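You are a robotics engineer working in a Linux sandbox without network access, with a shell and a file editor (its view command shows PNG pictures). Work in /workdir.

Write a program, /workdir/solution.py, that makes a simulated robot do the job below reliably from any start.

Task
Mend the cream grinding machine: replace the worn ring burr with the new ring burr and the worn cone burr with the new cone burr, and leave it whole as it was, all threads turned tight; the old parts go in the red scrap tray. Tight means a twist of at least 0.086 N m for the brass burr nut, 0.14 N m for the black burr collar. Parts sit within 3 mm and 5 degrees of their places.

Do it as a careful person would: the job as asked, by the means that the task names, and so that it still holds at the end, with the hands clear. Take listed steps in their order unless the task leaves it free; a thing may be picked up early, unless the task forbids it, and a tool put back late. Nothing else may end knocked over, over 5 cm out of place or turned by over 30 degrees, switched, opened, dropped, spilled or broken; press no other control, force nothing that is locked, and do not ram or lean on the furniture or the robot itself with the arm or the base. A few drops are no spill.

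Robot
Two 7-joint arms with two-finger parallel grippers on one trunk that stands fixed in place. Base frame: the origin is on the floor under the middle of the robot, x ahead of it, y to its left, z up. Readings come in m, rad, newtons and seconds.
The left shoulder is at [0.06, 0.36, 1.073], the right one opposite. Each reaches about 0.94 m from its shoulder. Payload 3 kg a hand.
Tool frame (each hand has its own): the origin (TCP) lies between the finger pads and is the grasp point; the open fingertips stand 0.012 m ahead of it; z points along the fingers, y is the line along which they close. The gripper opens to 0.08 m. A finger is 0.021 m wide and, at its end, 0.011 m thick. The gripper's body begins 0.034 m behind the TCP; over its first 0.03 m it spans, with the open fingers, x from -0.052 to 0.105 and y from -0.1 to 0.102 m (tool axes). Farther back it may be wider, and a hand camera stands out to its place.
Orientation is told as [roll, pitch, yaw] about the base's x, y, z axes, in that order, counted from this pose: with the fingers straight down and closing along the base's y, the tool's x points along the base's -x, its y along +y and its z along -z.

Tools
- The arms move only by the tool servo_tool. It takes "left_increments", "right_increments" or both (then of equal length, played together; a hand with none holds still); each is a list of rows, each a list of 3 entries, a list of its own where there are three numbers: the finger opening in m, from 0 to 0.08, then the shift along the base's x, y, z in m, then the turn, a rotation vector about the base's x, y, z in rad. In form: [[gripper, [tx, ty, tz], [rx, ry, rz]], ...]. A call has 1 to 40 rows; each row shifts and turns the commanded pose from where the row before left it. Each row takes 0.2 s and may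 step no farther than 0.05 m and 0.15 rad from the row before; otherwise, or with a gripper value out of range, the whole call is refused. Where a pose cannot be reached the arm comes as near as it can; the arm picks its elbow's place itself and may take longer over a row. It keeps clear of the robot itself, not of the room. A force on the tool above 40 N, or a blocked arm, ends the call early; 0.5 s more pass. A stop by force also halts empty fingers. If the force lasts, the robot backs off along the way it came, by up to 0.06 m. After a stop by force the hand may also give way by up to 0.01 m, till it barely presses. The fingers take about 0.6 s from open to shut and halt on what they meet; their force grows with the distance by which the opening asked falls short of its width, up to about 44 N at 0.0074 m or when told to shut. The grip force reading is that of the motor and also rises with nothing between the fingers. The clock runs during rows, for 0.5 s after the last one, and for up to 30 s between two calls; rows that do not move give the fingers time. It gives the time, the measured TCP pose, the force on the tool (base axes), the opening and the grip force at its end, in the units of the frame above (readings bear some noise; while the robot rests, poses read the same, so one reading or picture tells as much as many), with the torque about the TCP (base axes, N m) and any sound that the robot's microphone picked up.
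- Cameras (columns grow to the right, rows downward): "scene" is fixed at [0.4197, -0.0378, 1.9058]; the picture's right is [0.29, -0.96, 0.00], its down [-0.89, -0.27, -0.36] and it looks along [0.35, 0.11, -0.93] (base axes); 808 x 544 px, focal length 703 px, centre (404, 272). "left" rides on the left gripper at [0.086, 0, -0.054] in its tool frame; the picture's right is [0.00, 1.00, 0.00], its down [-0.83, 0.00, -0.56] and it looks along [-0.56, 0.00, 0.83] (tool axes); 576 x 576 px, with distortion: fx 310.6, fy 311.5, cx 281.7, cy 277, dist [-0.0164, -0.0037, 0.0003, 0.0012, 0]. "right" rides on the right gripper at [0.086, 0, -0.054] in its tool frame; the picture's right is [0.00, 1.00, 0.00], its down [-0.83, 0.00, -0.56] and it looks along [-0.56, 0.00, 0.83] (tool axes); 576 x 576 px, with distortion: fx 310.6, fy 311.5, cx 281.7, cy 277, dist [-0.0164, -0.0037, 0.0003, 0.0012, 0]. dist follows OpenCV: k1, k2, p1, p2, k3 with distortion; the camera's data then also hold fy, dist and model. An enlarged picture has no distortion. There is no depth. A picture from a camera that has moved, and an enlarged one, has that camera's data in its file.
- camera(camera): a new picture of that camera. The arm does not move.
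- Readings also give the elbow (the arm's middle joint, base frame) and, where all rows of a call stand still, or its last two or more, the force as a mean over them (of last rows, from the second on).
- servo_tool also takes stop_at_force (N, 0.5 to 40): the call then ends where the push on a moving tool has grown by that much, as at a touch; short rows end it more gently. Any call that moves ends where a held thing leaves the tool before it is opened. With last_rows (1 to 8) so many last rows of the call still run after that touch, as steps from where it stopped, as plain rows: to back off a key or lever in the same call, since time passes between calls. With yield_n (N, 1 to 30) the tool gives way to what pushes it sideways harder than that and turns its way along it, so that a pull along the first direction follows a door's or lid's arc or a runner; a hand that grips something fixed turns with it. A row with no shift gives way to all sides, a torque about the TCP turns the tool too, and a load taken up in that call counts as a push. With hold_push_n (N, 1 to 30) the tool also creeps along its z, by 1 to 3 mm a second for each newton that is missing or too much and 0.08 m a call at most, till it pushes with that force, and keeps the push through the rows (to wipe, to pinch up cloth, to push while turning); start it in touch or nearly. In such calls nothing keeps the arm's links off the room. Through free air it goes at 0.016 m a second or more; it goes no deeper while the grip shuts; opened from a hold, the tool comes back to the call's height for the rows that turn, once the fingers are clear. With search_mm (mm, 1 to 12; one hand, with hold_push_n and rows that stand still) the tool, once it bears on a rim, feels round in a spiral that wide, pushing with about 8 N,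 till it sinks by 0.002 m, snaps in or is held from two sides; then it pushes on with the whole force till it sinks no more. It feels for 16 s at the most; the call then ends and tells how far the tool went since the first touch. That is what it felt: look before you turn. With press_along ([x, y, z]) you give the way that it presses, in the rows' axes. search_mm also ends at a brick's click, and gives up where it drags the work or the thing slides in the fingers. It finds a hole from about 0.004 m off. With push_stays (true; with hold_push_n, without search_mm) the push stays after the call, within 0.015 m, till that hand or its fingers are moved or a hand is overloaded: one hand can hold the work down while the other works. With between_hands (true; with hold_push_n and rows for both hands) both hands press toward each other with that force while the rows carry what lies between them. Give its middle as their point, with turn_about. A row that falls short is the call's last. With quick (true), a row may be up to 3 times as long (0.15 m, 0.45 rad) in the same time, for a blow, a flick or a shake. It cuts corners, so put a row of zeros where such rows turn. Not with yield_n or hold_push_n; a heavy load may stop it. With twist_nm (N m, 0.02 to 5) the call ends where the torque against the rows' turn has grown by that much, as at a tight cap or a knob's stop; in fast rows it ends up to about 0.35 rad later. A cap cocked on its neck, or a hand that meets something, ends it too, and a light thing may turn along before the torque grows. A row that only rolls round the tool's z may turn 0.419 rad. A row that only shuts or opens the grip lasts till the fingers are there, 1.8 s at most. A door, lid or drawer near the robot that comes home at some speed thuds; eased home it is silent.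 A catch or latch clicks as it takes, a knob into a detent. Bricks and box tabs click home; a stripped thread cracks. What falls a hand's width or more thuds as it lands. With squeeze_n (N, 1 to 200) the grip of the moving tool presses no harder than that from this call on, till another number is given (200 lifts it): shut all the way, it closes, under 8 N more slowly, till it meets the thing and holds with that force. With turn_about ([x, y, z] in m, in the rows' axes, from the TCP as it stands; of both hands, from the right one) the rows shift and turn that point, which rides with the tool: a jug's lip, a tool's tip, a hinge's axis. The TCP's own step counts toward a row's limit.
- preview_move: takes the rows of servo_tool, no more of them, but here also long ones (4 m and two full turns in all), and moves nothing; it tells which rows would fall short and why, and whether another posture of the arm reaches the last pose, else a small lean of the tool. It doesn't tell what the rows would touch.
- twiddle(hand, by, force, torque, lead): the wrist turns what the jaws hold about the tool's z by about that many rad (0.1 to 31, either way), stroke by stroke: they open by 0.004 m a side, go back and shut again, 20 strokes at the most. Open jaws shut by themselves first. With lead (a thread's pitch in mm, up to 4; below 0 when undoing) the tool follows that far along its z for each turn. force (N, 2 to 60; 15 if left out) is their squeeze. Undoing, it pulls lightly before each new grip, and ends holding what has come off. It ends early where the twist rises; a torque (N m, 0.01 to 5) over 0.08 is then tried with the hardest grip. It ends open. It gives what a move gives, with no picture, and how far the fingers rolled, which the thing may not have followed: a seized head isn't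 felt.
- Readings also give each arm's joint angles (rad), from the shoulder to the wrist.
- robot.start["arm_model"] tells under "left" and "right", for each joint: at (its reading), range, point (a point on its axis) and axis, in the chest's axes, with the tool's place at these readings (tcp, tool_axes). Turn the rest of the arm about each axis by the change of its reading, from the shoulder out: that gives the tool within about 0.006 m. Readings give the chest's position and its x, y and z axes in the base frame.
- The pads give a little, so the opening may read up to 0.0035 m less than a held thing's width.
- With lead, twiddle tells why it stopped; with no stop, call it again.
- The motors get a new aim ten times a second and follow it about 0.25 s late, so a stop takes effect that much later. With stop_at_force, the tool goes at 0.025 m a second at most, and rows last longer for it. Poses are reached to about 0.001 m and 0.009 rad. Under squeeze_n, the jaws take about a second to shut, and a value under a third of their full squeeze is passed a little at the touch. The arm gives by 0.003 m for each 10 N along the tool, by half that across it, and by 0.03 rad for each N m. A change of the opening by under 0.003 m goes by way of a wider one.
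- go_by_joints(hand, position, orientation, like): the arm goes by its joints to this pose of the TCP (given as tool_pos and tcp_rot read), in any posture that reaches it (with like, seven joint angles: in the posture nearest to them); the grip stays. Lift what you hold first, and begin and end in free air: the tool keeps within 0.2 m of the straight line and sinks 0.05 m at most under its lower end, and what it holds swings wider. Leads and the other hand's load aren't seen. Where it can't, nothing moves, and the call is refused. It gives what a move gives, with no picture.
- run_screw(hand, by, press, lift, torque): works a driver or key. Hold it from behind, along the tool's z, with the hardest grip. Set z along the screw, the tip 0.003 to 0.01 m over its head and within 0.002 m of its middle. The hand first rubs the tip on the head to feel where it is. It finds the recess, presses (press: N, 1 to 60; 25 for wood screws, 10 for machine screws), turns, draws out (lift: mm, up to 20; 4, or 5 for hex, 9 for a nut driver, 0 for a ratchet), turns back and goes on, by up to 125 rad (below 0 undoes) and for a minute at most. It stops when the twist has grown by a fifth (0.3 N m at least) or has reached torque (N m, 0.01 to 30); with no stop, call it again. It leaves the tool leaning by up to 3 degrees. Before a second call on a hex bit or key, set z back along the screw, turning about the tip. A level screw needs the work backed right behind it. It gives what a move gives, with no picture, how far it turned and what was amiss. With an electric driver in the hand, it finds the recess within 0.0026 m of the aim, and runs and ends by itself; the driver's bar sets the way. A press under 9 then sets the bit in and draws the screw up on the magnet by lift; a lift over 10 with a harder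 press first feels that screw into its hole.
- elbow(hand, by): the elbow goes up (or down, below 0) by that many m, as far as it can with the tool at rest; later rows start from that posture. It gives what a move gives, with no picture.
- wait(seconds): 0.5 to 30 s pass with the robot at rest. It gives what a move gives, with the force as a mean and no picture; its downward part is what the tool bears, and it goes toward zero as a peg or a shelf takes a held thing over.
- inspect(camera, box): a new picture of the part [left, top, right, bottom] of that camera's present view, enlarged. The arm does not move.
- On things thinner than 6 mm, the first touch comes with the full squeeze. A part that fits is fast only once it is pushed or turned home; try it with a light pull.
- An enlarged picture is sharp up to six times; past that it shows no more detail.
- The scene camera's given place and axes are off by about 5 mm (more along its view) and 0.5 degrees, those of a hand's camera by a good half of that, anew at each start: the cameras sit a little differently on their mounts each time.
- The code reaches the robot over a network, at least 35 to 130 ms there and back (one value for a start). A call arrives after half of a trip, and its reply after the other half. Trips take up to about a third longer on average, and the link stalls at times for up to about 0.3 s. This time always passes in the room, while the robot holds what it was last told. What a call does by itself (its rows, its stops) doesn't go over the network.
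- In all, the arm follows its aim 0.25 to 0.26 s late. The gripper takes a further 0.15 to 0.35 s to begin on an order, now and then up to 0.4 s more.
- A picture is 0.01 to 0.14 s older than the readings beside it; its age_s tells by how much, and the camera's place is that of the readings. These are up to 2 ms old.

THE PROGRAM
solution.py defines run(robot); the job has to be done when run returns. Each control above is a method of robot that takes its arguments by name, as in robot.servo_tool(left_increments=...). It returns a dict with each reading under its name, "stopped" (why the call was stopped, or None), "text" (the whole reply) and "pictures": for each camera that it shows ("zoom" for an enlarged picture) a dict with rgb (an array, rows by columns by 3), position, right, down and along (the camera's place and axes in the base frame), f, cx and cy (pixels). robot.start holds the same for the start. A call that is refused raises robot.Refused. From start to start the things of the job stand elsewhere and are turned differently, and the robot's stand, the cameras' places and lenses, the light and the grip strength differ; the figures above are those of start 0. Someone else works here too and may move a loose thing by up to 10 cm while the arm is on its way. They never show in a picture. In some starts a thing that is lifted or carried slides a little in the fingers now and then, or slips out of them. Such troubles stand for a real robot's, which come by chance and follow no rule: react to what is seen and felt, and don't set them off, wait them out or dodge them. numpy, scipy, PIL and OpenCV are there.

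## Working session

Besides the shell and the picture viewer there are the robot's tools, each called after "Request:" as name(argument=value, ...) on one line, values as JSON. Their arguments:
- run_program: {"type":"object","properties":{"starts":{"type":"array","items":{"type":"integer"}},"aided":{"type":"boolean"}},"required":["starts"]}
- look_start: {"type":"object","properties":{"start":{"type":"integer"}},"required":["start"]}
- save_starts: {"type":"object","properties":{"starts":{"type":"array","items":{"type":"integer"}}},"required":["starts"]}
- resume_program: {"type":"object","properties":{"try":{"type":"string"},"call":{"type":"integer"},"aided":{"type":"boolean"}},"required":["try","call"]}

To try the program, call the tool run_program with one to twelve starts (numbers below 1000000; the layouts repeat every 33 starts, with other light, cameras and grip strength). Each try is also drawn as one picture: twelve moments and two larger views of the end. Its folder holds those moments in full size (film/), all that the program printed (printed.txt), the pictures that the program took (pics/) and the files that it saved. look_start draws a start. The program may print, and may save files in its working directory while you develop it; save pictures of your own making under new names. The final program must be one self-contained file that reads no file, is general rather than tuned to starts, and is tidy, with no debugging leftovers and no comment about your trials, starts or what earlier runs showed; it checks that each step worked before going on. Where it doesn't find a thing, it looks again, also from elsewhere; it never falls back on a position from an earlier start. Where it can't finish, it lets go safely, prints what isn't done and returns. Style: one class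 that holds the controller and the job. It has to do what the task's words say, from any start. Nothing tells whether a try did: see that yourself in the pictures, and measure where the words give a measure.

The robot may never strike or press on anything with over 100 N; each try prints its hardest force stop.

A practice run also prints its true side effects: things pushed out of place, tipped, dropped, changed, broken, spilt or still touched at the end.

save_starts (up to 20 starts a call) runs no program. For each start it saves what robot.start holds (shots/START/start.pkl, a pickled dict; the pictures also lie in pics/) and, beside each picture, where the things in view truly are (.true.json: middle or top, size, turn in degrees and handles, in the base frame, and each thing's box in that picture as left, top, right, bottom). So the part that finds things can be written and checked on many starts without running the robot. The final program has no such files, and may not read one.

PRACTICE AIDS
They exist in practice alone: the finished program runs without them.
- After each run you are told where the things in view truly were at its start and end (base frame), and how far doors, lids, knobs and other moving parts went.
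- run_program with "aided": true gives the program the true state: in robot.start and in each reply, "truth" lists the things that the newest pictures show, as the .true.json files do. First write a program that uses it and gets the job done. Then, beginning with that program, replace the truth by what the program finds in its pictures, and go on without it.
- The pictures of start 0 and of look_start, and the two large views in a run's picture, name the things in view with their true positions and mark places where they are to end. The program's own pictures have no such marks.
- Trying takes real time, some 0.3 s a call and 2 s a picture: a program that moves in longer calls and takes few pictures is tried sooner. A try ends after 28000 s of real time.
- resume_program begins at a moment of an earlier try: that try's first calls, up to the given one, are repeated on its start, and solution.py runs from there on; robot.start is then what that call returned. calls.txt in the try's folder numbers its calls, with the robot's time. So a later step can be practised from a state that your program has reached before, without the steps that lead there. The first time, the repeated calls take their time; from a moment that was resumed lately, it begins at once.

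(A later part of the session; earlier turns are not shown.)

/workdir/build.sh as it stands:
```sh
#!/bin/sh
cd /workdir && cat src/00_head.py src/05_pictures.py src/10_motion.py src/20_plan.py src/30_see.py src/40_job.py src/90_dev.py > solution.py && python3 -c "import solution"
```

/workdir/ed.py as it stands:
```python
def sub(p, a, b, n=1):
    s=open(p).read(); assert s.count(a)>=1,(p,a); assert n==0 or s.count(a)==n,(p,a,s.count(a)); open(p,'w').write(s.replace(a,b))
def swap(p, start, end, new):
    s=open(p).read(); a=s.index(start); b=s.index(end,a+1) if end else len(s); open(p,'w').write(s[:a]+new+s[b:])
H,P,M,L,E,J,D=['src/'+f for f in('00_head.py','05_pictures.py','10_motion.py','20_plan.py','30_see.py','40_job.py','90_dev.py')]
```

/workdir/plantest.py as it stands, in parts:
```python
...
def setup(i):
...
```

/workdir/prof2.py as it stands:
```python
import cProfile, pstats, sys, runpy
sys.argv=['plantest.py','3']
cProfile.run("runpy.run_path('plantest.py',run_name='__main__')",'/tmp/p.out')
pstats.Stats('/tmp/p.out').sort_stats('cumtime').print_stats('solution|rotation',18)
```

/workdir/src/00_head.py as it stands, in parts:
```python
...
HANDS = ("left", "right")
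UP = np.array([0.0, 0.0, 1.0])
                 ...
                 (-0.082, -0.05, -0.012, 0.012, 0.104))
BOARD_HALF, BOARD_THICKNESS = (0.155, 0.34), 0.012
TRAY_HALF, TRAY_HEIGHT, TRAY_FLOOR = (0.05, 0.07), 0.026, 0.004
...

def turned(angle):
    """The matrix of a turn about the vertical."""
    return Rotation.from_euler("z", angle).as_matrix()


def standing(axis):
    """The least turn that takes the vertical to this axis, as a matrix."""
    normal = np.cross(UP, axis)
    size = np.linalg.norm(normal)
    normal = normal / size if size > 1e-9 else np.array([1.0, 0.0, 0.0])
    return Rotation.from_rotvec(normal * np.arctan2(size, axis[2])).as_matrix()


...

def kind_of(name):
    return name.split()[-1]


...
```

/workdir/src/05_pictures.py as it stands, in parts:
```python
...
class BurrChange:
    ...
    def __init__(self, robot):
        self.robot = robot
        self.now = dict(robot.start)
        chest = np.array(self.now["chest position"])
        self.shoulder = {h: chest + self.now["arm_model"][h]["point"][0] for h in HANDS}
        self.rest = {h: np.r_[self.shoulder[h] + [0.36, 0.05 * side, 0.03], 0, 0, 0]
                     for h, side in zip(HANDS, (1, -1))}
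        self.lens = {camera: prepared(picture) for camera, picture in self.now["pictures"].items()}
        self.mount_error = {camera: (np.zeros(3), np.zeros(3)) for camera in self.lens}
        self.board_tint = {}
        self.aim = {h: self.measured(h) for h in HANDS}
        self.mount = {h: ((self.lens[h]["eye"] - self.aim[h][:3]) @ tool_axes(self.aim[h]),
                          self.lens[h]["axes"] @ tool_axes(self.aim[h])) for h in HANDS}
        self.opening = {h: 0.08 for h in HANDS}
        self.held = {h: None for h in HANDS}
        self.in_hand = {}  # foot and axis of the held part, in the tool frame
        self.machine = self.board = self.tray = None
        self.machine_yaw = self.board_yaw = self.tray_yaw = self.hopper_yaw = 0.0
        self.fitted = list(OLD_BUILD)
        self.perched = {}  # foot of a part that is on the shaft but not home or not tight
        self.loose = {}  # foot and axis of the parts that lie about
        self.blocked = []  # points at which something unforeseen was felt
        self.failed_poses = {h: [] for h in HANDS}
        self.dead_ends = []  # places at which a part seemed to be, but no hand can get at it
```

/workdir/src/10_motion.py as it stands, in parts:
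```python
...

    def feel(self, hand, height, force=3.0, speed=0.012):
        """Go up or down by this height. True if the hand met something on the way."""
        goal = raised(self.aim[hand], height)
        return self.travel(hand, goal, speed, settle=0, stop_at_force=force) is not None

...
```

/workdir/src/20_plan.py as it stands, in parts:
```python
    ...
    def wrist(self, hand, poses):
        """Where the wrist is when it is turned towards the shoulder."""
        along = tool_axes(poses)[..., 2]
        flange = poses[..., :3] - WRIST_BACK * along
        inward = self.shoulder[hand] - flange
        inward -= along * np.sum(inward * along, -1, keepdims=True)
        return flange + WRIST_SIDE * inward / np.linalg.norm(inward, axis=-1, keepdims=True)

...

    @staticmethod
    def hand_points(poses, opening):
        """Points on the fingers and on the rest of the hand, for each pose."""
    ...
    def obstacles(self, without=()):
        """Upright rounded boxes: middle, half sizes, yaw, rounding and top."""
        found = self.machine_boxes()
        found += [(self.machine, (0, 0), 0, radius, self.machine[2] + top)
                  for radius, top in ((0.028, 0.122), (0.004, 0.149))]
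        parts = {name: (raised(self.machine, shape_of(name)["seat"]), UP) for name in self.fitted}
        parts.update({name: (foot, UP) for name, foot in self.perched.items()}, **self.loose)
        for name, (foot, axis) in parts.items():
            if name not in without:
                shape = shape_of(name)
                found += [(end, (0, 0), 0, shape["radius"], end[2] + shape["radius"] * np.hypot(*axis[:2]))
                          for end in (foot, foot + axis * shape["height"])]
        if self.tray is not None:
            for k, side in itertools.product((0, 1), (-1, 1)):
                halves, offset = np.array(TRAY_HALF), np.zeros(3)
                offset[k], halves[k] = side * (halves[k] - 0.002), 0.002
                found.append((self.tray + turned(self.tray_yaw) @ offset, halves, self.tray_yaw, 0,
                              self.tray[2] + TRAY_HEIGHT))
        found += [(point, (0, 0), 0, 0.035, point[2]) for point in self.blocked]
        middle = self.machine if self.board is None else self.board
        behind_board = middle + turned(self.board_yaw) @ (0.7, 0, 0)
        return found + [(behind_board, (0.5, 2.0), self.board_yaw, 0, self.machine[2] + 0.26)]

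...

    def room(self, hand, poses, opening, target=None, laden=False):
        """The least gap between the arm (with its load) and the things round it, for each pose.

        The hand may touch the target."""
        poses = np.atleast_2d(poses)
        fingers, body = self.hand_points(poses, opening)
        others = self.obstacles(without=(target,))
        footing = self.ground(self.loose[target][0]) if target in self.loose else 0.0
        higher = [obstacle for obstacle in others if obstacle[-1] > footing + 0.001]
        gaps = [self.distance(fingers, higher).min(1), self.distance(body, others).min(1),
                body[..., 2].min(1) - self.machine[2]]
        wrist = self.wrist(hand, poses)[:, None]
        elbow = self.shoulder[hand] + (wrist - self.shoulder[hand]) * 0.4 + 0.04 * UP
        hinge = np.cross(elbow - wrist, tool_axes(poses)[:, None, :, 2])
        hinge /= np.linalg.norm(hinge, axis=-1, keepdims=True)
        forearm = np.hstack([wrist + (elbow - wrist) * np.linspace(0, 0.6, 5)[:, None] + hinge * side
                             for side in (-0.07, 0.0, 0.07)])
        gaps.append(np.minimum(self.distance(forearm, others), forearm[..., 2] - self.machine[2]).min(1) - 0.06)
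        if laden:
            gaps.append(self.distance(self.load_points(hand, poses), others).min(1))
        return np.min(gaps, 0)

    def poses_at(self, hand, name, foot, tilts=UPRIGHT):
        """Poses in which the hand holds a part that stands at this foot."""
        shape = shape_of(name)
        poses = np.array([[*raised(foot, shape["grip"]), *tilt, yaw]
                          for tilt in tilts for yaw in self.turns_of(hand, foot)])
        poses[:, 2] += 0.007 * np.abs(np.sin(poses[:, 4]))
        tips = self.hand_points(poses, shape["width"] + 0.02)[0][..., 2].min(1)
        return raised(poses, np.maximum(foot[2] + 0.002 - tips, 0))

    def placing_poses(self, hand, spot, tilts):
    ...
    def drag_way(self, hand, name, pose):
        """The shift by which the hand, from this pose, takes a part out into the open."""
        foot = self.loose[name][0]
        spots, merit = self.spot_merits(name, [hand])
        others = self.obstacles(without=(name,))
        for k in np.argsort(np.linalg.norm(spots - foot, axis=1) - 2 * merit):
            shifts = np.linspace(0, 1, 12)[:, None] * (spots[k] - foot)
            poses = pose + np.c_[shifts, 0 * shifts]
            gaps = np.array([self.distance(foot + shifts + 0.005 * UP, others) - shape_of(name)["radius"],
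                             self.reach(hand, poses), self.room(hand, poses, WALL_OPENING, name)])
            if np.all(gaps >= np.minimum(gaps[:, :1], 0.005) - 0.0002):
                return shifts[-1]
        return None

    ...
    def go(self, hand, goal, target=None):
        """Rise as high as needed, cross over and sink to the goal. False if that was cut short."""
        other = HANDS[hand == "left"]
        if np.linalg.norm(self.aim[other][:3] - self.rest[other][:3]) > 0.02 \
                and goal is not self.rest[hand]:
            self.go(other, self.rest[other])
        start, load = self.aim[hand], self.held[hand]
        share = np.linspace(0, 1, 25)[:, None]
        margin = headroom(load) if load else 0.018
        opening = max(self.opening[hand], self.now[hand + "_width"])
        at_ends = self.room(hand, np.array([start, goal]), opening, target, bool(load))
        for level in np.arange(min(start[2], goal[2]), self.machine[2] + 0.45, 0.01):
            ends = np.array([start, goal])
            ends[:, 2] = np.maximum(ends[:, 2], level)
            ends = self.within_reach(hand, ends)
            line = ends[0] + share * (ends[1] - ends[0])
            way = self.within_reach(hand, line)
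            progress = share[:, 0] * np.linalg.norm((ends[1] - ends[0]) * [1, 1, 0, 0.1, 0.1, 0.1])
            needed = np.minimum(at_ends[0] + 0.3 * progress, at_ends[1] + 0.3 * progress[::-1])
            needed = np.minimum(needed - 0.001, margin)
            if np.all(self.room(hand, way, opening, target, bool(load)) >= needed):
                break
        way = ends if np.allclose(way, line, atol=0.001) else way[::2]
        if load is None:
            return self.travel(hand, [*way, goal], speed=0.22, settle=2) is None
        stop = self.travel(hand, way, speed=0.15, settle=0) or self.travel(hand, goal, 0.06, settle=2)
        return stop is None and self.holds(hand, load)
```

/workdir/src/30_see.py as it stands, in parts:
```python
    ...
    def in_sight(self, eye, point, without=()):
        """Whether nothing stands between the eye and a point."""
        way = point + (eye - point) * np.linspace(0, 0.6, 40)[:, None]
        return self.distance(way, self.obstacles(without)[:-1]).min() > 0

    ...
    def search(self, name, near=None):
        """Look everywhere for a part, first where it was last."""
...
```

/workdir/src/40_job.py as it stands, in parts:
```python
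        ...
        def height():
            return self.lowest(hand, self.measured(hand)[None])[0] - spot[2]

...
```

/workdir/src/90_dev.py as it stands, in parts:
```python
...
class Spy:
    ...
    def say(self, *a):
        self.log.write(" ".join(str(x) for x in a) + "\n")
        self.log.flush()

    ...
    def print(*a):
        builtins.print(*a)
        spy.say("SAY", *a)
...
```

View /workdir/v.png

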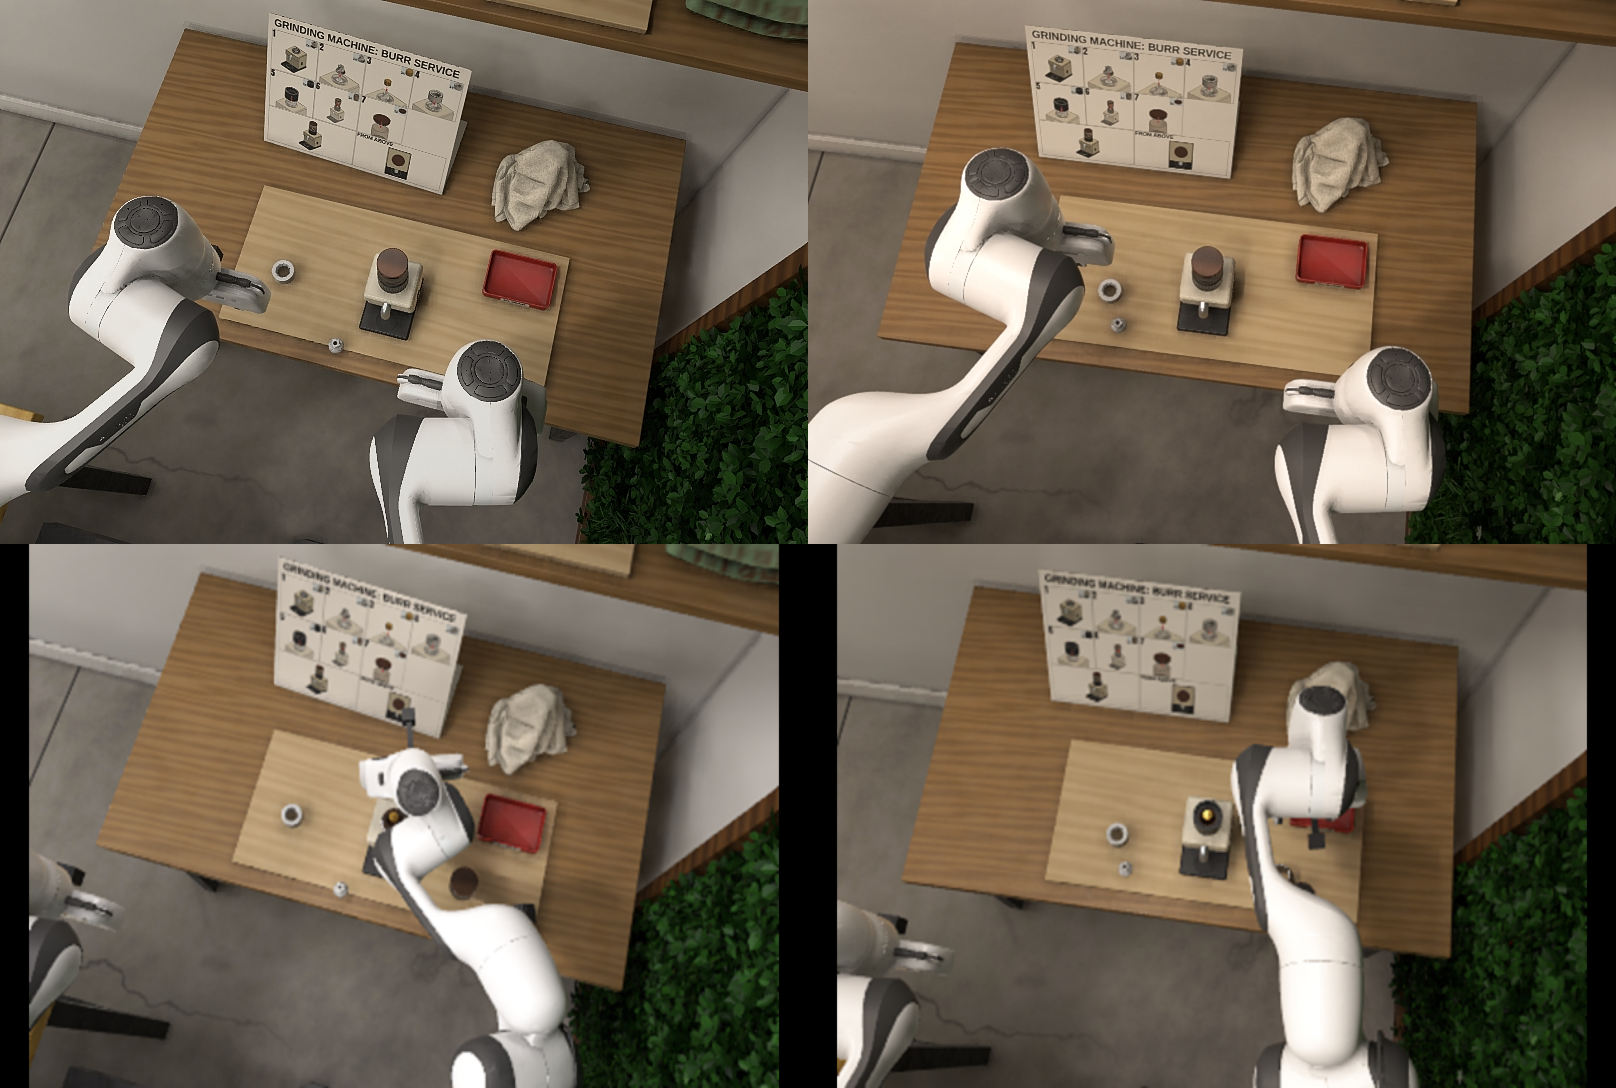

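```bash
cd /workdir && grep -l "leant" runs/*/log.txt; python3 - <<'E'
import glob,re,numpy as np
for f in sorted(glob.glob('runs/02[12]*/log.txt')+glob.glob('runs/01[5-9]*/log.txt')):
    t=open(f).read()
    m=re.search(r'-> survey \[\] None \[ *(\S+) +(\S+)',t)
    rows=re.findall(r'#(\d+) \S+ (\S+) r n\d+ p\[(.*?)\] .*? r\[(.*?)\] .*? E\[(.*?)\]',t)
    if not rows or not m: continue
    E=np.array([[float(x) for x in r[4].split(',')] for r in rows]); k=E[:,1].argmin()
    print(f[5:-8], 'machine y',m.group(2)[:6],'min elbow',E[k],'rel %.2f'%(E[k,1]-float(m.group(2))),rows[k][1][-28:],rows[k][2],'|',rows[k][3])
E
```

```text
runs/015_start117/log.txt
runs/019_start120/log.txt
runs/019_start21/log.txt
runs/019_start54/log.txt
runs/019_start87/log.txt
runs/022_start13/log.txt
runs/022_start7/log.txt
runs/022_start9/log.txt
017_start101 machine y 0.0599 min elbow [ 0.32 -0.39  1.26] rel -0.45 viewpoints>look_over>go 0.8303, -0.2201, 0.9627 | 0.009, 0.548, -3.007
017_start111 machine y 0.0597 min elbow [-0.06 -0.36  1.38] rel -0.42 calibrate>go>go 0.4189, -0.4096, 1.1037 | 0.0, 0.0, 0.0
017_start114 machine y 0.0103 min elbow [-0.05 -0.37  1.38] rel -0.38 calibrate>go>go 0.4182, -0.41, 1.1034 | 0.0, 0.0, 0.0
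017_start117 machine y 0.0096 min elbow [ 0.32 -0.42  1.26] rel -0.43 viewpoints>look_over>go 0.8254, -0.2367, 0.9608 | -0.008, 0.555, -3.03
017_start120 machine y 0.0097 min elbow [ 0.26 -0.38  1.33] rel -0.39 fetch>pick>approach>go 0.5977, -0.3028, 0.8271 | -0.002, 0.003, 0.147
017_start131 machine y -0.040 min elbow [ 0.38 -0.39  1.13] rel -0.35 put_down>set_down>go 0.8587, -0.3208, 0.8204 | 0.002, -0.152, 1.058
017_start133 machine y 0.0097 min elbow [-0.06 -0.4   1.37] rel -0.41 achine>look_at_machine>go>go 0.419, -0.4093, 1.1039 | 0.0, 0.0, -0.003
017_start138 machine y -0.039 min elbow [-0.06 -0.41  1.37] rel -0.37 _run_code>withdraw>go 0.4186, -0.4064, 1.1015 | 0.009, 0.003, -0.016
017_start142 machine y -0.040 min elbow [-0.06 -0.4   1.38] rel -0.36 achine>look_at_machine>go>go 0.4194, -0.4098, 1.1025 | 0.004, 0.002, -0.014
017_start153 machine y 0.0098 min elbow [ 0.29 -0.4   1.31] rel -0.41 pick>close_on>feel_down>feel 0.5995, -0.3028, 0.7851 | 0.0, 0.004, 0.154
017_start159 machine y 0.0097 min elbow [-0.05 -0.37  1.38] rel -0.38 look_over>go>go 0.4191, -0.4096, 1.1014 | -0.002, -0.003, -0.002
017_start162 machine y -0.040 min elbow [ 0.31 -0.41  1.28] rel -0.37 viewpoints>look_over>go 0.8289, -0.3232, 0.965 | 0.0, 0.546, -3.137
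019_start120 machine y 0.0097 min elbow [-0.06 -0.37  1.38] rel -0.38 calibrate>go>go 0.4195, -0.4089, 1.1023 | 0.0, 0.0, 0.0
019_start21 machine y 0.0099 min elbow [-0.06 -0.38  1.38] rel -0.39 calibrate>go>go 0.4196, -0.4098, 1.1032 | 0.0, 0.0, -0.001
019_start54 machine y 0.0098 min elbow [-0.05 -0.35  1.38] rel -0.36 calibrate>go>go 0.4207, -0.4117, 1.1029 | 0.0, 0.0, 0.0
019_start87 machine y 0.01 min elbow [-0.06 -0.36  1.38] rel -0.37 calibrate>go>go 0.4153, -0.4087, 1.1022 | 0.0, 0.0, 0.0
021_start164 machine y -0.040 min elbow [ 0.37 -0.38  1.18] rel -0.34 put_down>set_down>go 0.8588, -0.319, 0.9524 | -0.002, -0.15, 1.066
021_start168 machine y -0.040 min elbow [-0.06 -0.4   1.37] rel -0.36 fetch>pick>approach>go>go 0.4191, -0.4105, 1.1034 | -0.003, -0.003, -0.005
021_start171 machine y -0.040 min elbow [ 0.37 -0.4   1.17] rel -0.36 viewpoints>look_over>go 0.8529, -0.3534, 0.9644 | 0.003, 0.548, -1.639
021_start172 machine y 0.0097 min elbow [ 0.34 -0.4   1.24] rel -0.41 viewpoints>look_over>go 0.8083, -0.3042, 0.9651 | 0.0, 0.553, -1.582
021_start173 machine y 0.0095 min elbow [ 0.3  -0.39  1.29] rel -0.40 viewpoints>look_over>go 0.7958, -0.2143, 0.9648 | 0.0, 0.555, -2.988
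021_start174 machine y -0.04 min elbow [ 0.37 -0.4   1.17] rel -0.36 viewpoints>look_over>go 0.8528, -0.3509, 0.964 | 0.0, 0.546, -1.648
021_start176 machine y -0.089 min elbow [ 0.36 -0.41  1.19] rel -0.32 put_down>set_down>go 0.8072, -0.3721, 0.8209 | 0.001, -0.003, 1.48
021_start178 machine y -0.040 min elbow [-0.05 -0.38  1.38] rel -0.34 _run_code>withdraw>go 0.4197, -0.4108, 1.1036 | 0.002, -0.002, 0.009
021_start179 machine y 0.0094 min elbow [-0.06 -0.37  1.38] rel -0.38 look_over>go>go 0.4194, -0.4093, 1.1034 | -0.002, -0.002, 0.002
021_start180 machine y 0.0101 min elbow [-0.05 -0.37  1.38] rel -0.38 look_over>go>go 0.4199, -0.4104, 1.1029 | -0.002, 0.0, 0.002
021_start186 machine y 0.0097 min elbow [-0.05 -0.38  1.38] rel -0.39 calibrate>go>go 0.4186, -0.4095, 1.1012 | 0.0, 0.0, 0.0
021_start219 machine y 0.0098 min elbow [-0.05 -0.42  1.37] rel -0.43 h>viewpoints>look_over>go>go 0.4197, -0.4088, 1.1026 | 0.002, 0.002, 0.001
022_start11 machine y -0.089 min elbow [-0.05 -0.37  1.38] rel -0.28 approach>go>go 0.4189, -0.4105, 1.1029 | 0.002, 0.0, -0.019
022_start13 machine y -0.040 min elbow [ 0.3  -0.51  1.24] rel -0.47 look_over>go>go 0.6599, -0.3411, 0.8445 | 0.0, -0.187, -3.04
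022_start14 machine y 0.0095 min elbow [-0.05 -0.38  1.38] rel -0.39 look_round>go>go 0.42, -0.4099, 1.1027 | 0.002, 0.003, 0.0
022_start3 machine y -0.040 min elbow [ 0.3  -0.38  1.29] rel -0.34 put_down>set_down>go 0.6755, -0.3401, 0.8159 | -0.002, 0.0, 0.557
022_start7 machine y 0.0099 min elbow [-0.03 -0.45  1.38] rel -0.46 viewpoints>look_over>go 0.4356, -0.397, 1.0883 | 0.0, 0.047, -0.012
022_start8 machine y 0.0098 min elbow [-0.05 -0.37  1.38] rel -0.38 look_round>go>go 0.4213, -0.4101, 1.1017 | 0.001, -0.002, -0.007
022_start9 machine y -0.040 min elbow [ 0.01 -0.49  1.37] rel -0.45 look_over>go>go 0.4498, -0.3879, 1.0701 | -0.014, 0.094, 0.045
```

```bash
cd /workdir && for r in 015_start117 019_start120 019_start21 022_start7; do grep "leant" runs/$r/log.txt | cut -c1-330; done; grep -B8 -m1 leant runs/022_start7/log.txt | grep " r n" | cut -c1-200;  grep " r n" runs/022_start9/log.txt | tail -32 | head -16 | cut -c1-190; tail -12 runs/022_start9/printed.txt
```

```text
  #609 1059.3 _run_code>withdraw>go r n15 p[0.7386, -0.0589, 0.958] e[258.8, 341.1, -145.0] r[-0.005, -0.763, 1.462] F[0.5, -0.1, -0.2] T0.05 w0.08 g0.0  the right forearm leant on something, up to 61 N | stopped in row 3 (right hand): the force on the tool passed its limit at 40 N (the readings are from after the stop); the com
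  #76 150.2 drag>feel_down>feel l n4 p[0.824, 0.0309, 0.7935] e[5.4, 0.9, 17.0] r[0.484, 0.016, -3.126] F[0.3, 0.1, -0.1] T0.0 E[0.38, 0.28, 1.05] w0.0201 g0.0 {'stop_at_force': 4.0} the left forearm leant on something, up to 44 N | hardest press of base, trunk or arm so far: 44 N | stopped in row 4 (left hand): the arm was bloc
  #77 152.2 fetch>drag>back_up l n7 p[0.8239, 0.0314, 0.8511] e[-0.1, 0.5, -2.4] r[0.482, 0.012, -3.127] F[-0.23, -0.25, 0.32] T-0.01 E[0.38, 0.3, 1.09] w0.0201 g0.1  the left forearm leant on something, up to 8 N | hardest press of base, trunk or arm so far: 44 N
  #87 175.6 drag>feel_down>feel l n4 p[0.8237, 0.0305, 0.7886] e[3.1, -0.3, 10.7] r[0.52, 0.04, 3.105] F[0.2, -0.6, 0.2] T0.04 E[0.37, 0.28, 1.04] w0.0198 g0.0 {'stop_at_force': 4.0} the left forearm leant on something, up to 38 N | hardest press of base, trunk or arm so far: 44 N
  #88 176.6 drag>feel_down>trim l n2 p[0.8254, 0.0311, 0.7893] e[7.8, 0.4, 21.9] r[0.522, 0.044, 3.105] F[0.1, -1.1, 0.0] T0.0 E[0.38, 0.28, 1.04] w0.0198 g0.1  the left forearm leant on something, up to 46 N | hardest press of base, trunk or arm so far: 45 N | stopped in row 2 (left hand): the arm was blocked (forearm on someth
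  #89 177.6 drag>feel_down>trim l n2 p[0.8248, 0.0304, 0.7888] e[2.7, -0.3, 7.8] r[0.524, 0.045, 3.11] F[0.6, 0.4, 0.2] T0.03 E[0.37, 0.29, 1.04] w0.0198 g0.1  the left forearm leant on something, up to 28 N | hardest press of base, trunk or arm so far: 45 N
  #90 178.5 drag>feel_down>trim l n2 p[0.8284, 0.032, 0.7904] e[9.2, 1.3, 17.4] r[0.522, 0.042, 3.112] F[1.0, 0.0, 0.7] T-0.05 E[0.37, 0.28, 1.03] w0.0198 g0.1  the left forearm leant on something, up to 45 N | hardest press of base, trunk or arm so far: 45 N | stopped in row 2 (left hand): the arm was blocked (forearm on someth
  #91 179.4 drag>feel_down>trim l n2 p[0.8255, 0.0314, 0.7884] e[1.3, 0.2, 5.5] r[0.52, 0.042, 3.107] F[0.3, 0.6, -0.6] T0.0 E[0.38, 0.28, 1.03] w0.0198 g0.0  the left forearm leant on something, up to 26 N | hardest press of base, trunk or arm so far: 45 N
  #92 181.4 fetch>drag>set_fingers l n1 p[0.8259, 0.0319, 0.7885] e[1.7, 0.7, 5.6] r[0.517, 0.04, 3.116] F[0.11, 0.01, -0.01] T-0.03 E[0.37, 0.28, 1.04] w0.0 g5.0 {'squeeze_n': 10} the left forearm leant on something, up to 29 N | hardest press of base, trunk or arm so far: 45 N
  #93 188.6 mend>fetch>drag l n33 p[0.8205, 0.1766, 0.7806] e[-1.9, -0.4, -2.6] r[0.511, 0.03, 3.108] F[0.6, 0.3, 0.4] T-0.02 E[0.38, 0.4, 1.09] w0.0 g5.0 {'stop_at_force': 8.0} the left forearm leant on something, up to 24 N | hardest press of base, trunk or arm so far: 45 N
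  #109 220.1 drag>feel_down>feel l n4 p[0.8258, 0.0305, 0.7952] e[4.3, 1.1, 17.7] r[0.52, 0.018, -3.119] F[-0.3, -0.7, -0.8] T-0.02 E[0.38, 0.29, 1.05] w0.0202 g0.1 {'stop_at_force': 4.0} the left forearm leant on something, up to 46 N | hardest press of base, trunk or arm so far: 45 N | stopped in row 4 (left hand): the arm was
  #110 222.1 fetch>drag>back_up l n7 p[0.8258, 0.0303, 0.853] e[0.0, -0.2, -2.2] r[0.519, 0.014, -3.121] F[-0.23, -0.23, -0.12] T-0.01 E[0.38, 0.3, 1.09] w0.0202 g0.1  the left forearm leant on something, up to 9 N | hardest press of base, trunk or arm so far: 45 N
  #119 245.1 drag>feel_down>feel l n4 p[0.8264, 0.0306, 0.7944] e[7.5, 1.7, 16.6] r[0.518, -0.004, -3.112] F[1.8, 0.5, 0.2] T-0.01 E[0.37, 0.27, 1.03] w0.0199 g0.0 {'stop_at_force': 4.0} the left forearm leant on something, up to 47 N | hardest press of base, trunk or arm so far: 46 N | stopped in row 4 (left hand): the arm was 
  #120 247.0 fetch>drag>back_up l n7 p[0.8254, 0.0305, 0.8524] e[-1.0, -0.1, -2.0] r[0.515, 0.0, -3.114] F[-0.02, 0.01, 0.03] T0.0 E[0.38, 0.3, 1.09] w0.0199 g0.1  the left forearm leant on something, up to 11 N | hardest press of base, trunk or arm so far: 46 N
  #77 150.5 drag>feel_down>feel l n4 p[0.8254, 0.0312, 0.7898] e[6.8, 1.2, 14.5] r[0.525, 0.021, -3.137] F[0.1, -0.9, -0.8] T-0.01 E[0.38, 0.29, 1.04] w0.02 g0.1 {'stop_at_force': 4.0} the left forearm leant on something, up to 41 N | hardest press of base, trunk or arm so far: 41 N | stopped in row 4 (left hand): the arm was bl
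  #78 152.4 fetch>drag>back_up l n7 p[0.824, 0.0311, 0.8467] e[-1.4, -0.1, -3.1] r[0.524, 0.017, -3.136] F[0.11, 0.08, 0.27] T-0.02 E[0.38, 0.3, 1.09] w0.02 g0.1  the left forearm leant on something, up to 9 N | hardest press of base, trunk or arm so far: 41 N
  #87 174.3 drag>feel_down>feel l n4 p[0.8256, 0.0315, 0.7946] e[5.0, 0.8, 15.7] r[0.48, 0.012, -3.121] F[-0.5, -0.4, 0.1] T0.04 E[0.37, 0.28, 1.04] w0.0197 g0.0 {'stop_at_force': 4.0} the left forearm leant on something, up to 45 N | hardest press of base, trunk or arm so far: 44 N | stopped in row 4 (left hand): the arm was bl
  #88 176.3 fetch>drag>back_up l n7 p[0.8251, 0.0315, 0.8522] e[-0.5, 0.0, -2.4] r[0.478, 0.011, -3.121] F[-0.27, -0.07, -0.1] T0.01 E[0.38, 0.3, 1.09] w0.0197 g0.1  the left forearm leant on something, up to 10 N | hardest press of base, trunk or arm so far: 44 N
  #97 198.2 drag>feel_down>feel l n4 p[0.8251, 0.0307, 0.7948] e[6.3, 0.5, 15.9] r[0.482, 0.016, -3.126] F[0.7, -0.2, 0.7] T-0.02 E[0.37, 0.28, 1.04] w0.0198 g0.1 {'stop_at_force': 4.0} the left forearm leant on something, up to 47 N | hardest press of base, trunk or arm so far: 47 N | stopped in row 4 (left hand): the arm was b
  #98 200.2 fetch>drag>back_up l n7 p[0.8239, 0.0303, 0.8518] e[-1.2, -0.4, -3.0] r[0.48, 0.012, -3.128] F[0.09, 0.37, 0.25] T0.04 E[0.38, 0.3, 1.09] w0.0198 g0.1  the left forearm leant on something, up to 10 N | hardest press of base, trunk or arm so far: 47 N
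  #107 218.5 drag>feel_down>feel l n4 p[0.825, 0.0315, 0.7913] e[4.9, 0.9, 13.0] r[0.512, 0.015, -3.128] F[-0.7, 0.5, 0.5] T0.05 E[0.38, 0.29, 1.04] w0.0198 g0.0 {'stop_at_force': 4.0} the left forearm leant on something, up to 41 N | hardest press of base, trunk or arm so far: 47 N | stopped in row 4 (left hand): the arm was bl
  #108 220.4 fetch>drag>back_up l n7 p[0.8238, 0.0311, 0.8487] e[-1.2, -0.4, -2.6] r[0.51, 0.012, -3.129] F[-0.01, -0.07, 0.1] T-0.05 E[0.38, 0.31, 1.09] w0.0198 g0.0  the left forearm leant on something, up to 8 N | hardest press of base, trunk or arm so far: 47 N
  #145 274.7 look_over>go>go r n12 p[0.4339, -0.398, 1.0878] e[13.8, 12.2, -15.2] r[0.0, 0.047, -0.014] F[0.1, 0.3, 0.2] T0.0 E[-0.02, -0.44, 1.38] w0.069 g0.0  the right forearm leant on something, up to 69 N | hardest press of base, trunk or arm so far: 33 N | stopped in row 11 (right hand): the arm was blocked; the commanded 
  #146 277.6 viewpoints>look_over>go l n11 p[0.6919, 0.1927, 1.0394] e[2.6, 1.3, 0.9] r[-0.007, 0.306, -0.264] F[0.61, 0.11, 0.27] T0.01 E[0.29, 0.3, 1.29] w0.0799 g0.0  the right forearm leant on something, up to 22 N | hardest press of base, trunk or arm so far: 33 N
  #149 280.7 look_over>go>go l n11 p[0.4209, 0.4097, 1.1039] e[0.8, -0.1, 0.9] r[-0.002, 0.011, -0.004] F[-0.84, 0.25, -0.18] T0.01 E[-0.05, 0.38, 1.38] w0.0799 g0.1  the right forearm leant on something, up to 23 N | hardest press of base, trunk or arm so far: 33 N
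  #150 281.6 viewpoints>look_over>go r n10 p[0.4356, -0.397, 1.0883] e[-254.9, -223.3, 50.4] r[0.0, 0.047, -0.012] F[0.0, 0.4, -0.1] T0.0 E[-0.03, -0.45, 1.38] w0.0801 g0.0  the right forearm leant on something, up to 22 N | hardest press of base, trunk or arm so far: 33 N | stopped in row 2 (right hand): the arm was blocked; th
  #151 283.3 look_over>go>go r n3 p[0.4337, -0.3988, 1.0891] e[13.6, 11.4, -13.9] r[-0.002, 0.044, -0.012] F[0.4, 0.5, 0.2] T0.0 E[-0.03, -0.43, 1.38] w0.0801 g0.1  the right forearm leant on something, up to 22 N | hardest press of base, trunk or arm so far: 33 N | stopped in row 2 (right hand): the arm was blocked; the command
  #141 268.1 put_down>set_down>feel r n18 p[0.6549, -0.1648, 0.7868] e[-0.0, 0.8, 12.6] r[0.004, 0.901, -0.34] F[0.4, 0.3, 0.3] T0.04 E[0.38, -0.29, 1.1] w0.0571 g21.7 {'stop_at_force': 3.0} stopped i
  #142 269.2 set_down>release>set_fingers r n1 p[0.6549, -0.1648, 0.7867] e[-0.0, 0.8, -0.1] r[0.004, 0.901, -0.34] F[0.03, 0.04, 0.02] T0.0 E[0.38, -0.29, 1.1] w0.069 g0.0  
  #143 271.3 put_down>set_down>back_up r n7 p[0.6538, -0.1662, 0.8469] e[-1.1, -0.6, 0.1] r[0.003, 0.899, -0.34] F[-0.15, 0.05, -0.27] T0.0 E[0.37, -0.28, 1.14] w0.069 g0.0  
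  #145 274.7 look_over>go>go r n12 p[0.4339, -0.398, 1.0878] e[13.8, 12.2, -15.2] r[0.0, 0.047, -0.014] F[0.1, 0.3, 0.2] T0.0 E[-0.02, -0.44, 1.38] w0.069 g0.0  the right forearm leant on something, u
  #195 387.4 look_over>go>go r n11 p[0.4498, -0.3879, 1.0701] e[29.6, 22.0, -33.0] r[-0.014, 0.094, 0.045] F[-0.3, -0.1, 0.1] T-0.01 E[0.01, -0.49, 1.37] w0.08 g0.0  the right forearm leant 
  #200 395.8 viewpoints>look_over>go r n10 p[0.7407, -0.2216, 1.0386] e[0.9, -2.5, 0.5] r[0.0, 0.298, 0.204] F[0.26, 0.75, 0.28] T0.04 E[0.33, -0.25, 1.23] w0.08 g0.1  
  #203 401.8 viewpoints>look_over>go r n26 p[0.8528, -0.0512, 0.9599] e[-0.3, -0.6, -0.3] r[0.002, 0.546, -2.81] F[-0.05, 0.07, 0.02] T0.01 E[0.33, -0.25, 1.22] w0.08 g0.1  
  #206 402.8 pick>approach>set_fingers r n1 p[0.8528, -0.0512, 0.9598] e[-0.3, -0.6, -0.4] r[0.002, 0.546, -2.81] F[-0.06, -0.03, -0.18] T0.04 E[0.33, -0.25, 1.22] w0.08 g0.0  
  #207 408.5 pick>approach>go r n25 p[0.6555, -0.2615, 0.857] e[0.0, 0.6, -0.1] r[0.002, 0.799, 0.435] F[0.16, 0.0, -0.31] T0.02 E[0.34, -0.21, 1.14] w0.08 g0.0  
  #209 413.9 close_on>feel_down>home_in r n3 p[0.6547, -0.2632, 0.8571] e[0.1, 0.3, -0.0] r[0.002, 0.797, 0.435] F[-0.12, -0.07, 0.2] T0.03 E[0.34, -0.21, 1.14] w0.08 g0.0   cpu4.2
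  #210 415.3 close_on>feel_down>feel r n4 p[0.655, -0.2634, 0.8426] e[0.4, 0.1, 0.5] r[0.002, 0.797, 0.435] F[-0.6, -0.4, 0.7] T0.06 E[0.35, -0.21, 1.14] w0.08 g0.2 {'stop_at_force': 4.0} 
  #211 417.8 close_on>feel_down>feel r n10 p[0.6545, -0.2629, 0.7962] e[-0.1, 0.6, -0.3] r[0.002, 0.799, 0.435] F[-0.5, -0.9, -0.5] T0.02 E[0.35, -0.21, 1.11] w0.08 g0.0 {'stop_at_force': 4.
  #212 422.8 close_on>grip>set_fingers r n1 p[0.6545, -0.2628, 0.7963] e[-0.1, 0.7, -0.2] r[0.002, 0.799, 0.435] F[0.03, -0.08, 0.07] T-0.04 E[0.35, -0.21, 1.11] w0.0001 g21.8 {'squeeze_n': 
  #213 424.3 pick>close_on>set_fingers r n1 p[0.6545, -0.2628, 0.7963] e[-0.1, 0.7, -0.2] r[0.002, 0.799, 0.435] F[0.0, -0.1, 0.16] T0.01 E[0.35, -0.21, 1.11] w0.0776 g0.0  
  #214 426.3 pick>close_on>back_up r n7 p[0.6541, -0.2629, 0.8567] e[-0.5, 0.6, 0.2] r[0.002, 0.799, 0.435] F[0.14, 0.33, 0.12] T0.02 E[0.34, -0.2, 1.14] w0.0776 g0.0  
  #216 433.4 look_over>go>go r n11 p[0.4175, -0.4095, 1.1041] e[-2.7, 0.4, 1.0] r[0.0, -0.002, 0.0] F[-0.75, 0.1, 0.58] T0.02 E[0.01, -0.15, 1.32] w0.0776 g0.0   cpu4.4
  #221 442.2 viewpoints>look_over>go r n11 p[0.7398, -0.2174, 1.0382] e[0.0, 1.7, 0.1] r[0.0, 0.305, 0.204] F[0.35, 0.67, 0.63] T-0.01 E[0.33, -0.24, 1.21] w0.0776 g0.0  
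  #224 448.2 viewpoints>look_over>go r n26 p[0.8527, -0.0503, 0.9597] e[-0.4, 0.3, -0.5] r[0.004, 0.548, -2.812] F[0.28, 0.3, -0.09] T-0.03 E[0.32, -0.22, 1.21] w0.0776 g0.0  
  #227 449.1 pick>approach>set_fingers r n1 p[0.8527, -0.0504, 0.9597] e[-0.4, 0.2, -0.5] r[0.004, 0.546, -2.813] F[-0.24, -0.34, -0.4] T0.03 E[0.32, -0.22, 1.21] w0.0776 g0.0  
  #228 454.8 pick>approach>go r n25 p[0.653, -0.264, 0.8567] e[-0.7, -0.2, -0.3] r[0.002, 0.803, 0.494] F[-0.14, -0.03, -0.06] T0.03 E[0.33, -0.18, 1.12] w0.0776 g0.1  
STATE hopper (array([ 0.6859, -0.172 ,  0.7836]), array([-0.063 , -0.9979, -0.0166]))
STATE hopper (array([ 0.6875, -0.1996,  0.8176]), array([-0.097 , -0.2407, -0.9657]))
STATE hopper (array([ 0.6442, -0.2648,  0.8129]), array([ 0.3273,  0.1158, -0.9378]))
STATE hopper (array([ 0.6439, -0.2675,  0.8143]), array([ 0.3344,  0.1554, -0.9295]))
STATE hopper (array([ 0.6415, -0.2703,  0.8137]), array([ 0.3657,  0.196 , -0.9098]))
STATE hopper (array([ 0.6586, -0.2618,  0.787 ]), array([ 0.1376,  0.0701, -0.988 ]))
STATE hopper (array([ 0.64  , -0.2699,  0.8102]), array([ 0.3883,  0.1966, -0.9003]))
not done: the worn ring to the tray, the worn cone to the tray, the new cone to the machine, the new ring to the machine, the hopper to the machine
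```

```bash
cd /workdir && python3 - <<'E'
import glob,re,numpy as np, solution as S, plantest
j=plantest.setup(0)
for f in sorted(glob.glob('runs/021*/log.txt'))[:8]+['runs/017_start101/log.txt','runs/022_start13/log.txt']:
    t=open(f).read()
    for h in S.HANDS:
        rows=re.findall(r'#(\d+) \S+ (\S+) '+h[0]+r' n\d+ p\[(.*?)\] .*? r\[(.*?)\] .*? E\[(.*?)\]',t)
        rows=[r for r in rows if r[1].endswith('go')]
        P=np.array([[float(x) for x in (r[2]+','+r[3]).split(',')] for r in rows]); E=np.array([[float(x) for x in r[4].split(',')] for r in rows])
        w=j.wrist(h,P)-j.shoulder[h]; n=np.cross(S.UP,w); n/=np.linalg.norm(n,axis=1,keepdims=True)
        sw=np.sum((E-j.shoulder[h])*n,1)*(1 if h=='left' else -1)
        print(f[5:-8],h,len(sw),np.percentile(sw,[0,10,50,90,100]).round(2),end=' | ')
    print()
E
```

```text
021_start164 left 21 [0.   0.   0.01 0.04 0.04] | 021_start164 right 62 [-0.02 -0.01  0.01  0.03  0.05] | 
021_start168 left 21 [-0.01 -0.01  0.01  0.04  0.06] | 021_start168 right 62 [-0.01 -0.01  0.01  0.03  0.06] | 
021_start171 left 21 [-0.02 -0.01  0.01  0.06  0.06] | 021_start171 right 62 [-0.01 -0.    0.01  0.03  0.05] | 
021_start172 left 38 [0.   0.01 0.02 0.03 0.05] | 021_start172 right 51 [-0.03 -0.01  0.02  0.04  0.05] | 
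021_start173 left 25 [-0.    0.01  0.02  0.03  0.03] | 021_start173 right 52 [-0.03 -0.    0.02  0.04  0.08] | 
021_start174 left 17 [-0.    0.    0.02  0.03  0.04] | 021_start174 right 61 [-0.01 -0.    0.01  0.03  0.04] | 
021_start176 left 34 [-0.01  0.    0.01  0.04  0.05] | 021_start176 right 41 [-0.07  0.    0.04  0.05  0.07] | 
021_start178 left 17 [-0.01 -0.    0.01  0.02  0.04] | 021_start178 right 61 [-0.02 -0.    0.01  0.02  0.04] | 
017_start101 left 64 [-0.04 -0.02  0.01  0.03  0.07] | 017_start101 right 24 [-0.06 -0.04  0.03  0.07  0.08] | 
022_start13 left 23 [-0.01 -0.01  0.02  0.05  0.05] | 022_start13 right 48 [-0.1  -0.01  0.03  0.1   0.16] | 
```

```bash
cd /workdir && cat > /tmp/e.py <<'E'
from ed import *
# faster geometry
swap(H,'def turned(angle):','def standing(axis):','''def turned(angle):
    """The matrix of a turn about the vertical."""
    cos, sin = np.cos(angle), np.sin(angle)
    return np.array([[cos, -sin, 0.0], [sin, cos, 0.0], [0.0, 0.0, 1.0]])


''')
swap(L,'''    @staticmethod
    def distance(points, obstacles):''','    def room(self','')
sub(H,'def kind_of(name):','''def beyond(first, second):
    """Signed distance from a corner, given those from its two faces."""
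    return np.sqrt(np.maximum(first, 0) ** 2 + np.maximum(second, 0) ** 2) \\
        + np.minimum(np.maximum(first, second), 0)


def clearance(points, obstacles):
    """Signed distance from each point to the nearest obstacle."""
    x, y, z = np.moveaxis(points, -1, 0).copy()
    nearest = np.full(np.shape(z), np.inf)
    for middle, halves, yaw, rounding, top in obstacles:
        ahead, aside, cos, sin = x - middle[0], y - middle[1], np.cos(yaw), np.sin(yaw)
        flat = beyond(np.abs(cos * ahead + sin * aside) - halves[0],
                      np.abs(cos * aside - sin * ahead) - halves[1])
        nearest = np.minimum(nearest, beyond(flat - rounding, z - top))
    return nearest


def kind_of(name):''')
for p in (L,E):
    sub(p,'self.distance(','clearance(',0)
# surroundings
swap(L,'        found += [(point, (0, 0), 0, 0.035','    def room(self','''        return found + [(point, (0, 0), 0, 0.035, point[2]) for point in self.blocked]

    def surroundings(self):
        """Obstacles for what stands behind the board and beside the table."""
        middle = self.machine if self.board is None else self.board
        return [(middle + turned(self.board_yaw) @ offset, halves, self.board_yaw, 0, middle[2] + top)
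                for offset, halves, top in SURROUNDINGS]

''')
sub(H,'BOARD_HALF, BOARD_THICKNESS =','''# Boxes to keep out of, round the board: middle, half sizes and height.
SURROUNDINGS = (((0.7, 0, 0), (0.5, 2.0), 0.26), ((0, -1.06, 0), (2.0, 0.5), 2.0))
BOARD_HALF, BOARD_THICKNESS =''')
sub(L,'''        others = self.obstacles(without=(target,))
        footing''','''        others = self.obstacles(without=(target,)) + self.surroundings()
        footing''')
sub(E,'self.obstacles(without)[:-1]','self.obstacles(without)')
sub(E,'''        others = self.obstacles(without=(name,))
        ranked''','''        others = self.obstacles(without=(name,)) + self.surroundings()
        ranked''')
sub(P,'[0.36, 0.05 * side, 0.03], 0, 0, 0]\n                     for h, side in zip(HANDS, (1, -1))}','(0.37, 0, 0.03), 0, 0, 0] for h in HANDS}')
sub(M,'    def feel(self, hand, height','''    def tuck_elbow(self, hand):
        """Raise the elbow if it has swung outwards."""
        wrist = self.wrist(hand, self.aim[hand]) - self.shoulder[hand]
        outward = np.cross(UP, wrist) / np.hypot(*wrist[:2]) * np.sign(self.shoulder[hand][1])
        if (self.now[hand + "_elbow"] - self.shoulder[hand]) @ outward > 0.045:
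            self.now.update(self.robot.elbow(hand=hand, by=0.1))

    def feel(self, hand, height''')
sub(L,'''        start, load = self.aim[hand], self.held[hand]
''','''        self.tuck_elbow(hand)
        start, load = self.aim[hand], self.held[hand]
''')
sub(D,'''            return r
        return call''','''            else:
                h = k["hand"]
                self.say(f"  #{self.n} {r['time']} {method} {k} p{r[h + '_tool_pos']} aim{job.aim[h][:3]} E{job.now[h + '_elbow']} -> {r[h + '_elbow']}", [l for l in r["text"].split("\\n") if not l.startswith(("time", "left_", "right_", "chest", "left joints", "right joints", "stops so far"))])
            return r
        return call''')
E
python3 /tmp/e.py && sh build.sh && python3 prof2.py | cut -c1-150 | tail -28 | head -14; grep -n "obstacles(" src/*.py | cut -c1-160
```

```text
         869970 function calls (855069 primitive calls) in 6.321 seconds

   Ordered by: cumulative time
   List reduced from 2220 to 55 due to restriction <'solution|rotation'>
   List reduced from 55 to 18 due to restriction <18>

   ncalls  tottime  percall  cumtime  percall filename:lineno(function)
      242    0.028    0.000    4.044    0.017 /workdir/solution.py:745(handiest)
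      222    0.058    0.000    3.706    0.017 /workdir/solution.py:708(room)
      759    1.181    0.002    3.053    0.004 /workdir/solution.py:141(clearance)
        2    0.003    0.002    2.605    1.302 /workdir/solution.py:899(tray_pose)
        3    0.002    0.001    2.293    0.764 /workdir/solution.py:875(free_spot)
    34502    1.814    0.000    1.814    0.000 /workdir/solution.py:135(beyond)
src/20_plan.py:68:    def obstacles(self, without=()):
src/20_plan.py:100:        others = self.obstacles(without=(target,)) + self.surroundings()
src/20_plan.py:211:        others = self.obstacles(without=(name,))
src/20_plan.py:234:        gaps = clearance(raised(spots, 0.005), self.obstacles(without=(name,))) - radius
src/30_see.py:41:        return clearance(way, self.obstacles(without)).min() > 0
src/30_see.py:212:        others = self.obstacles(without=(name,)) + self.surroundings()
```

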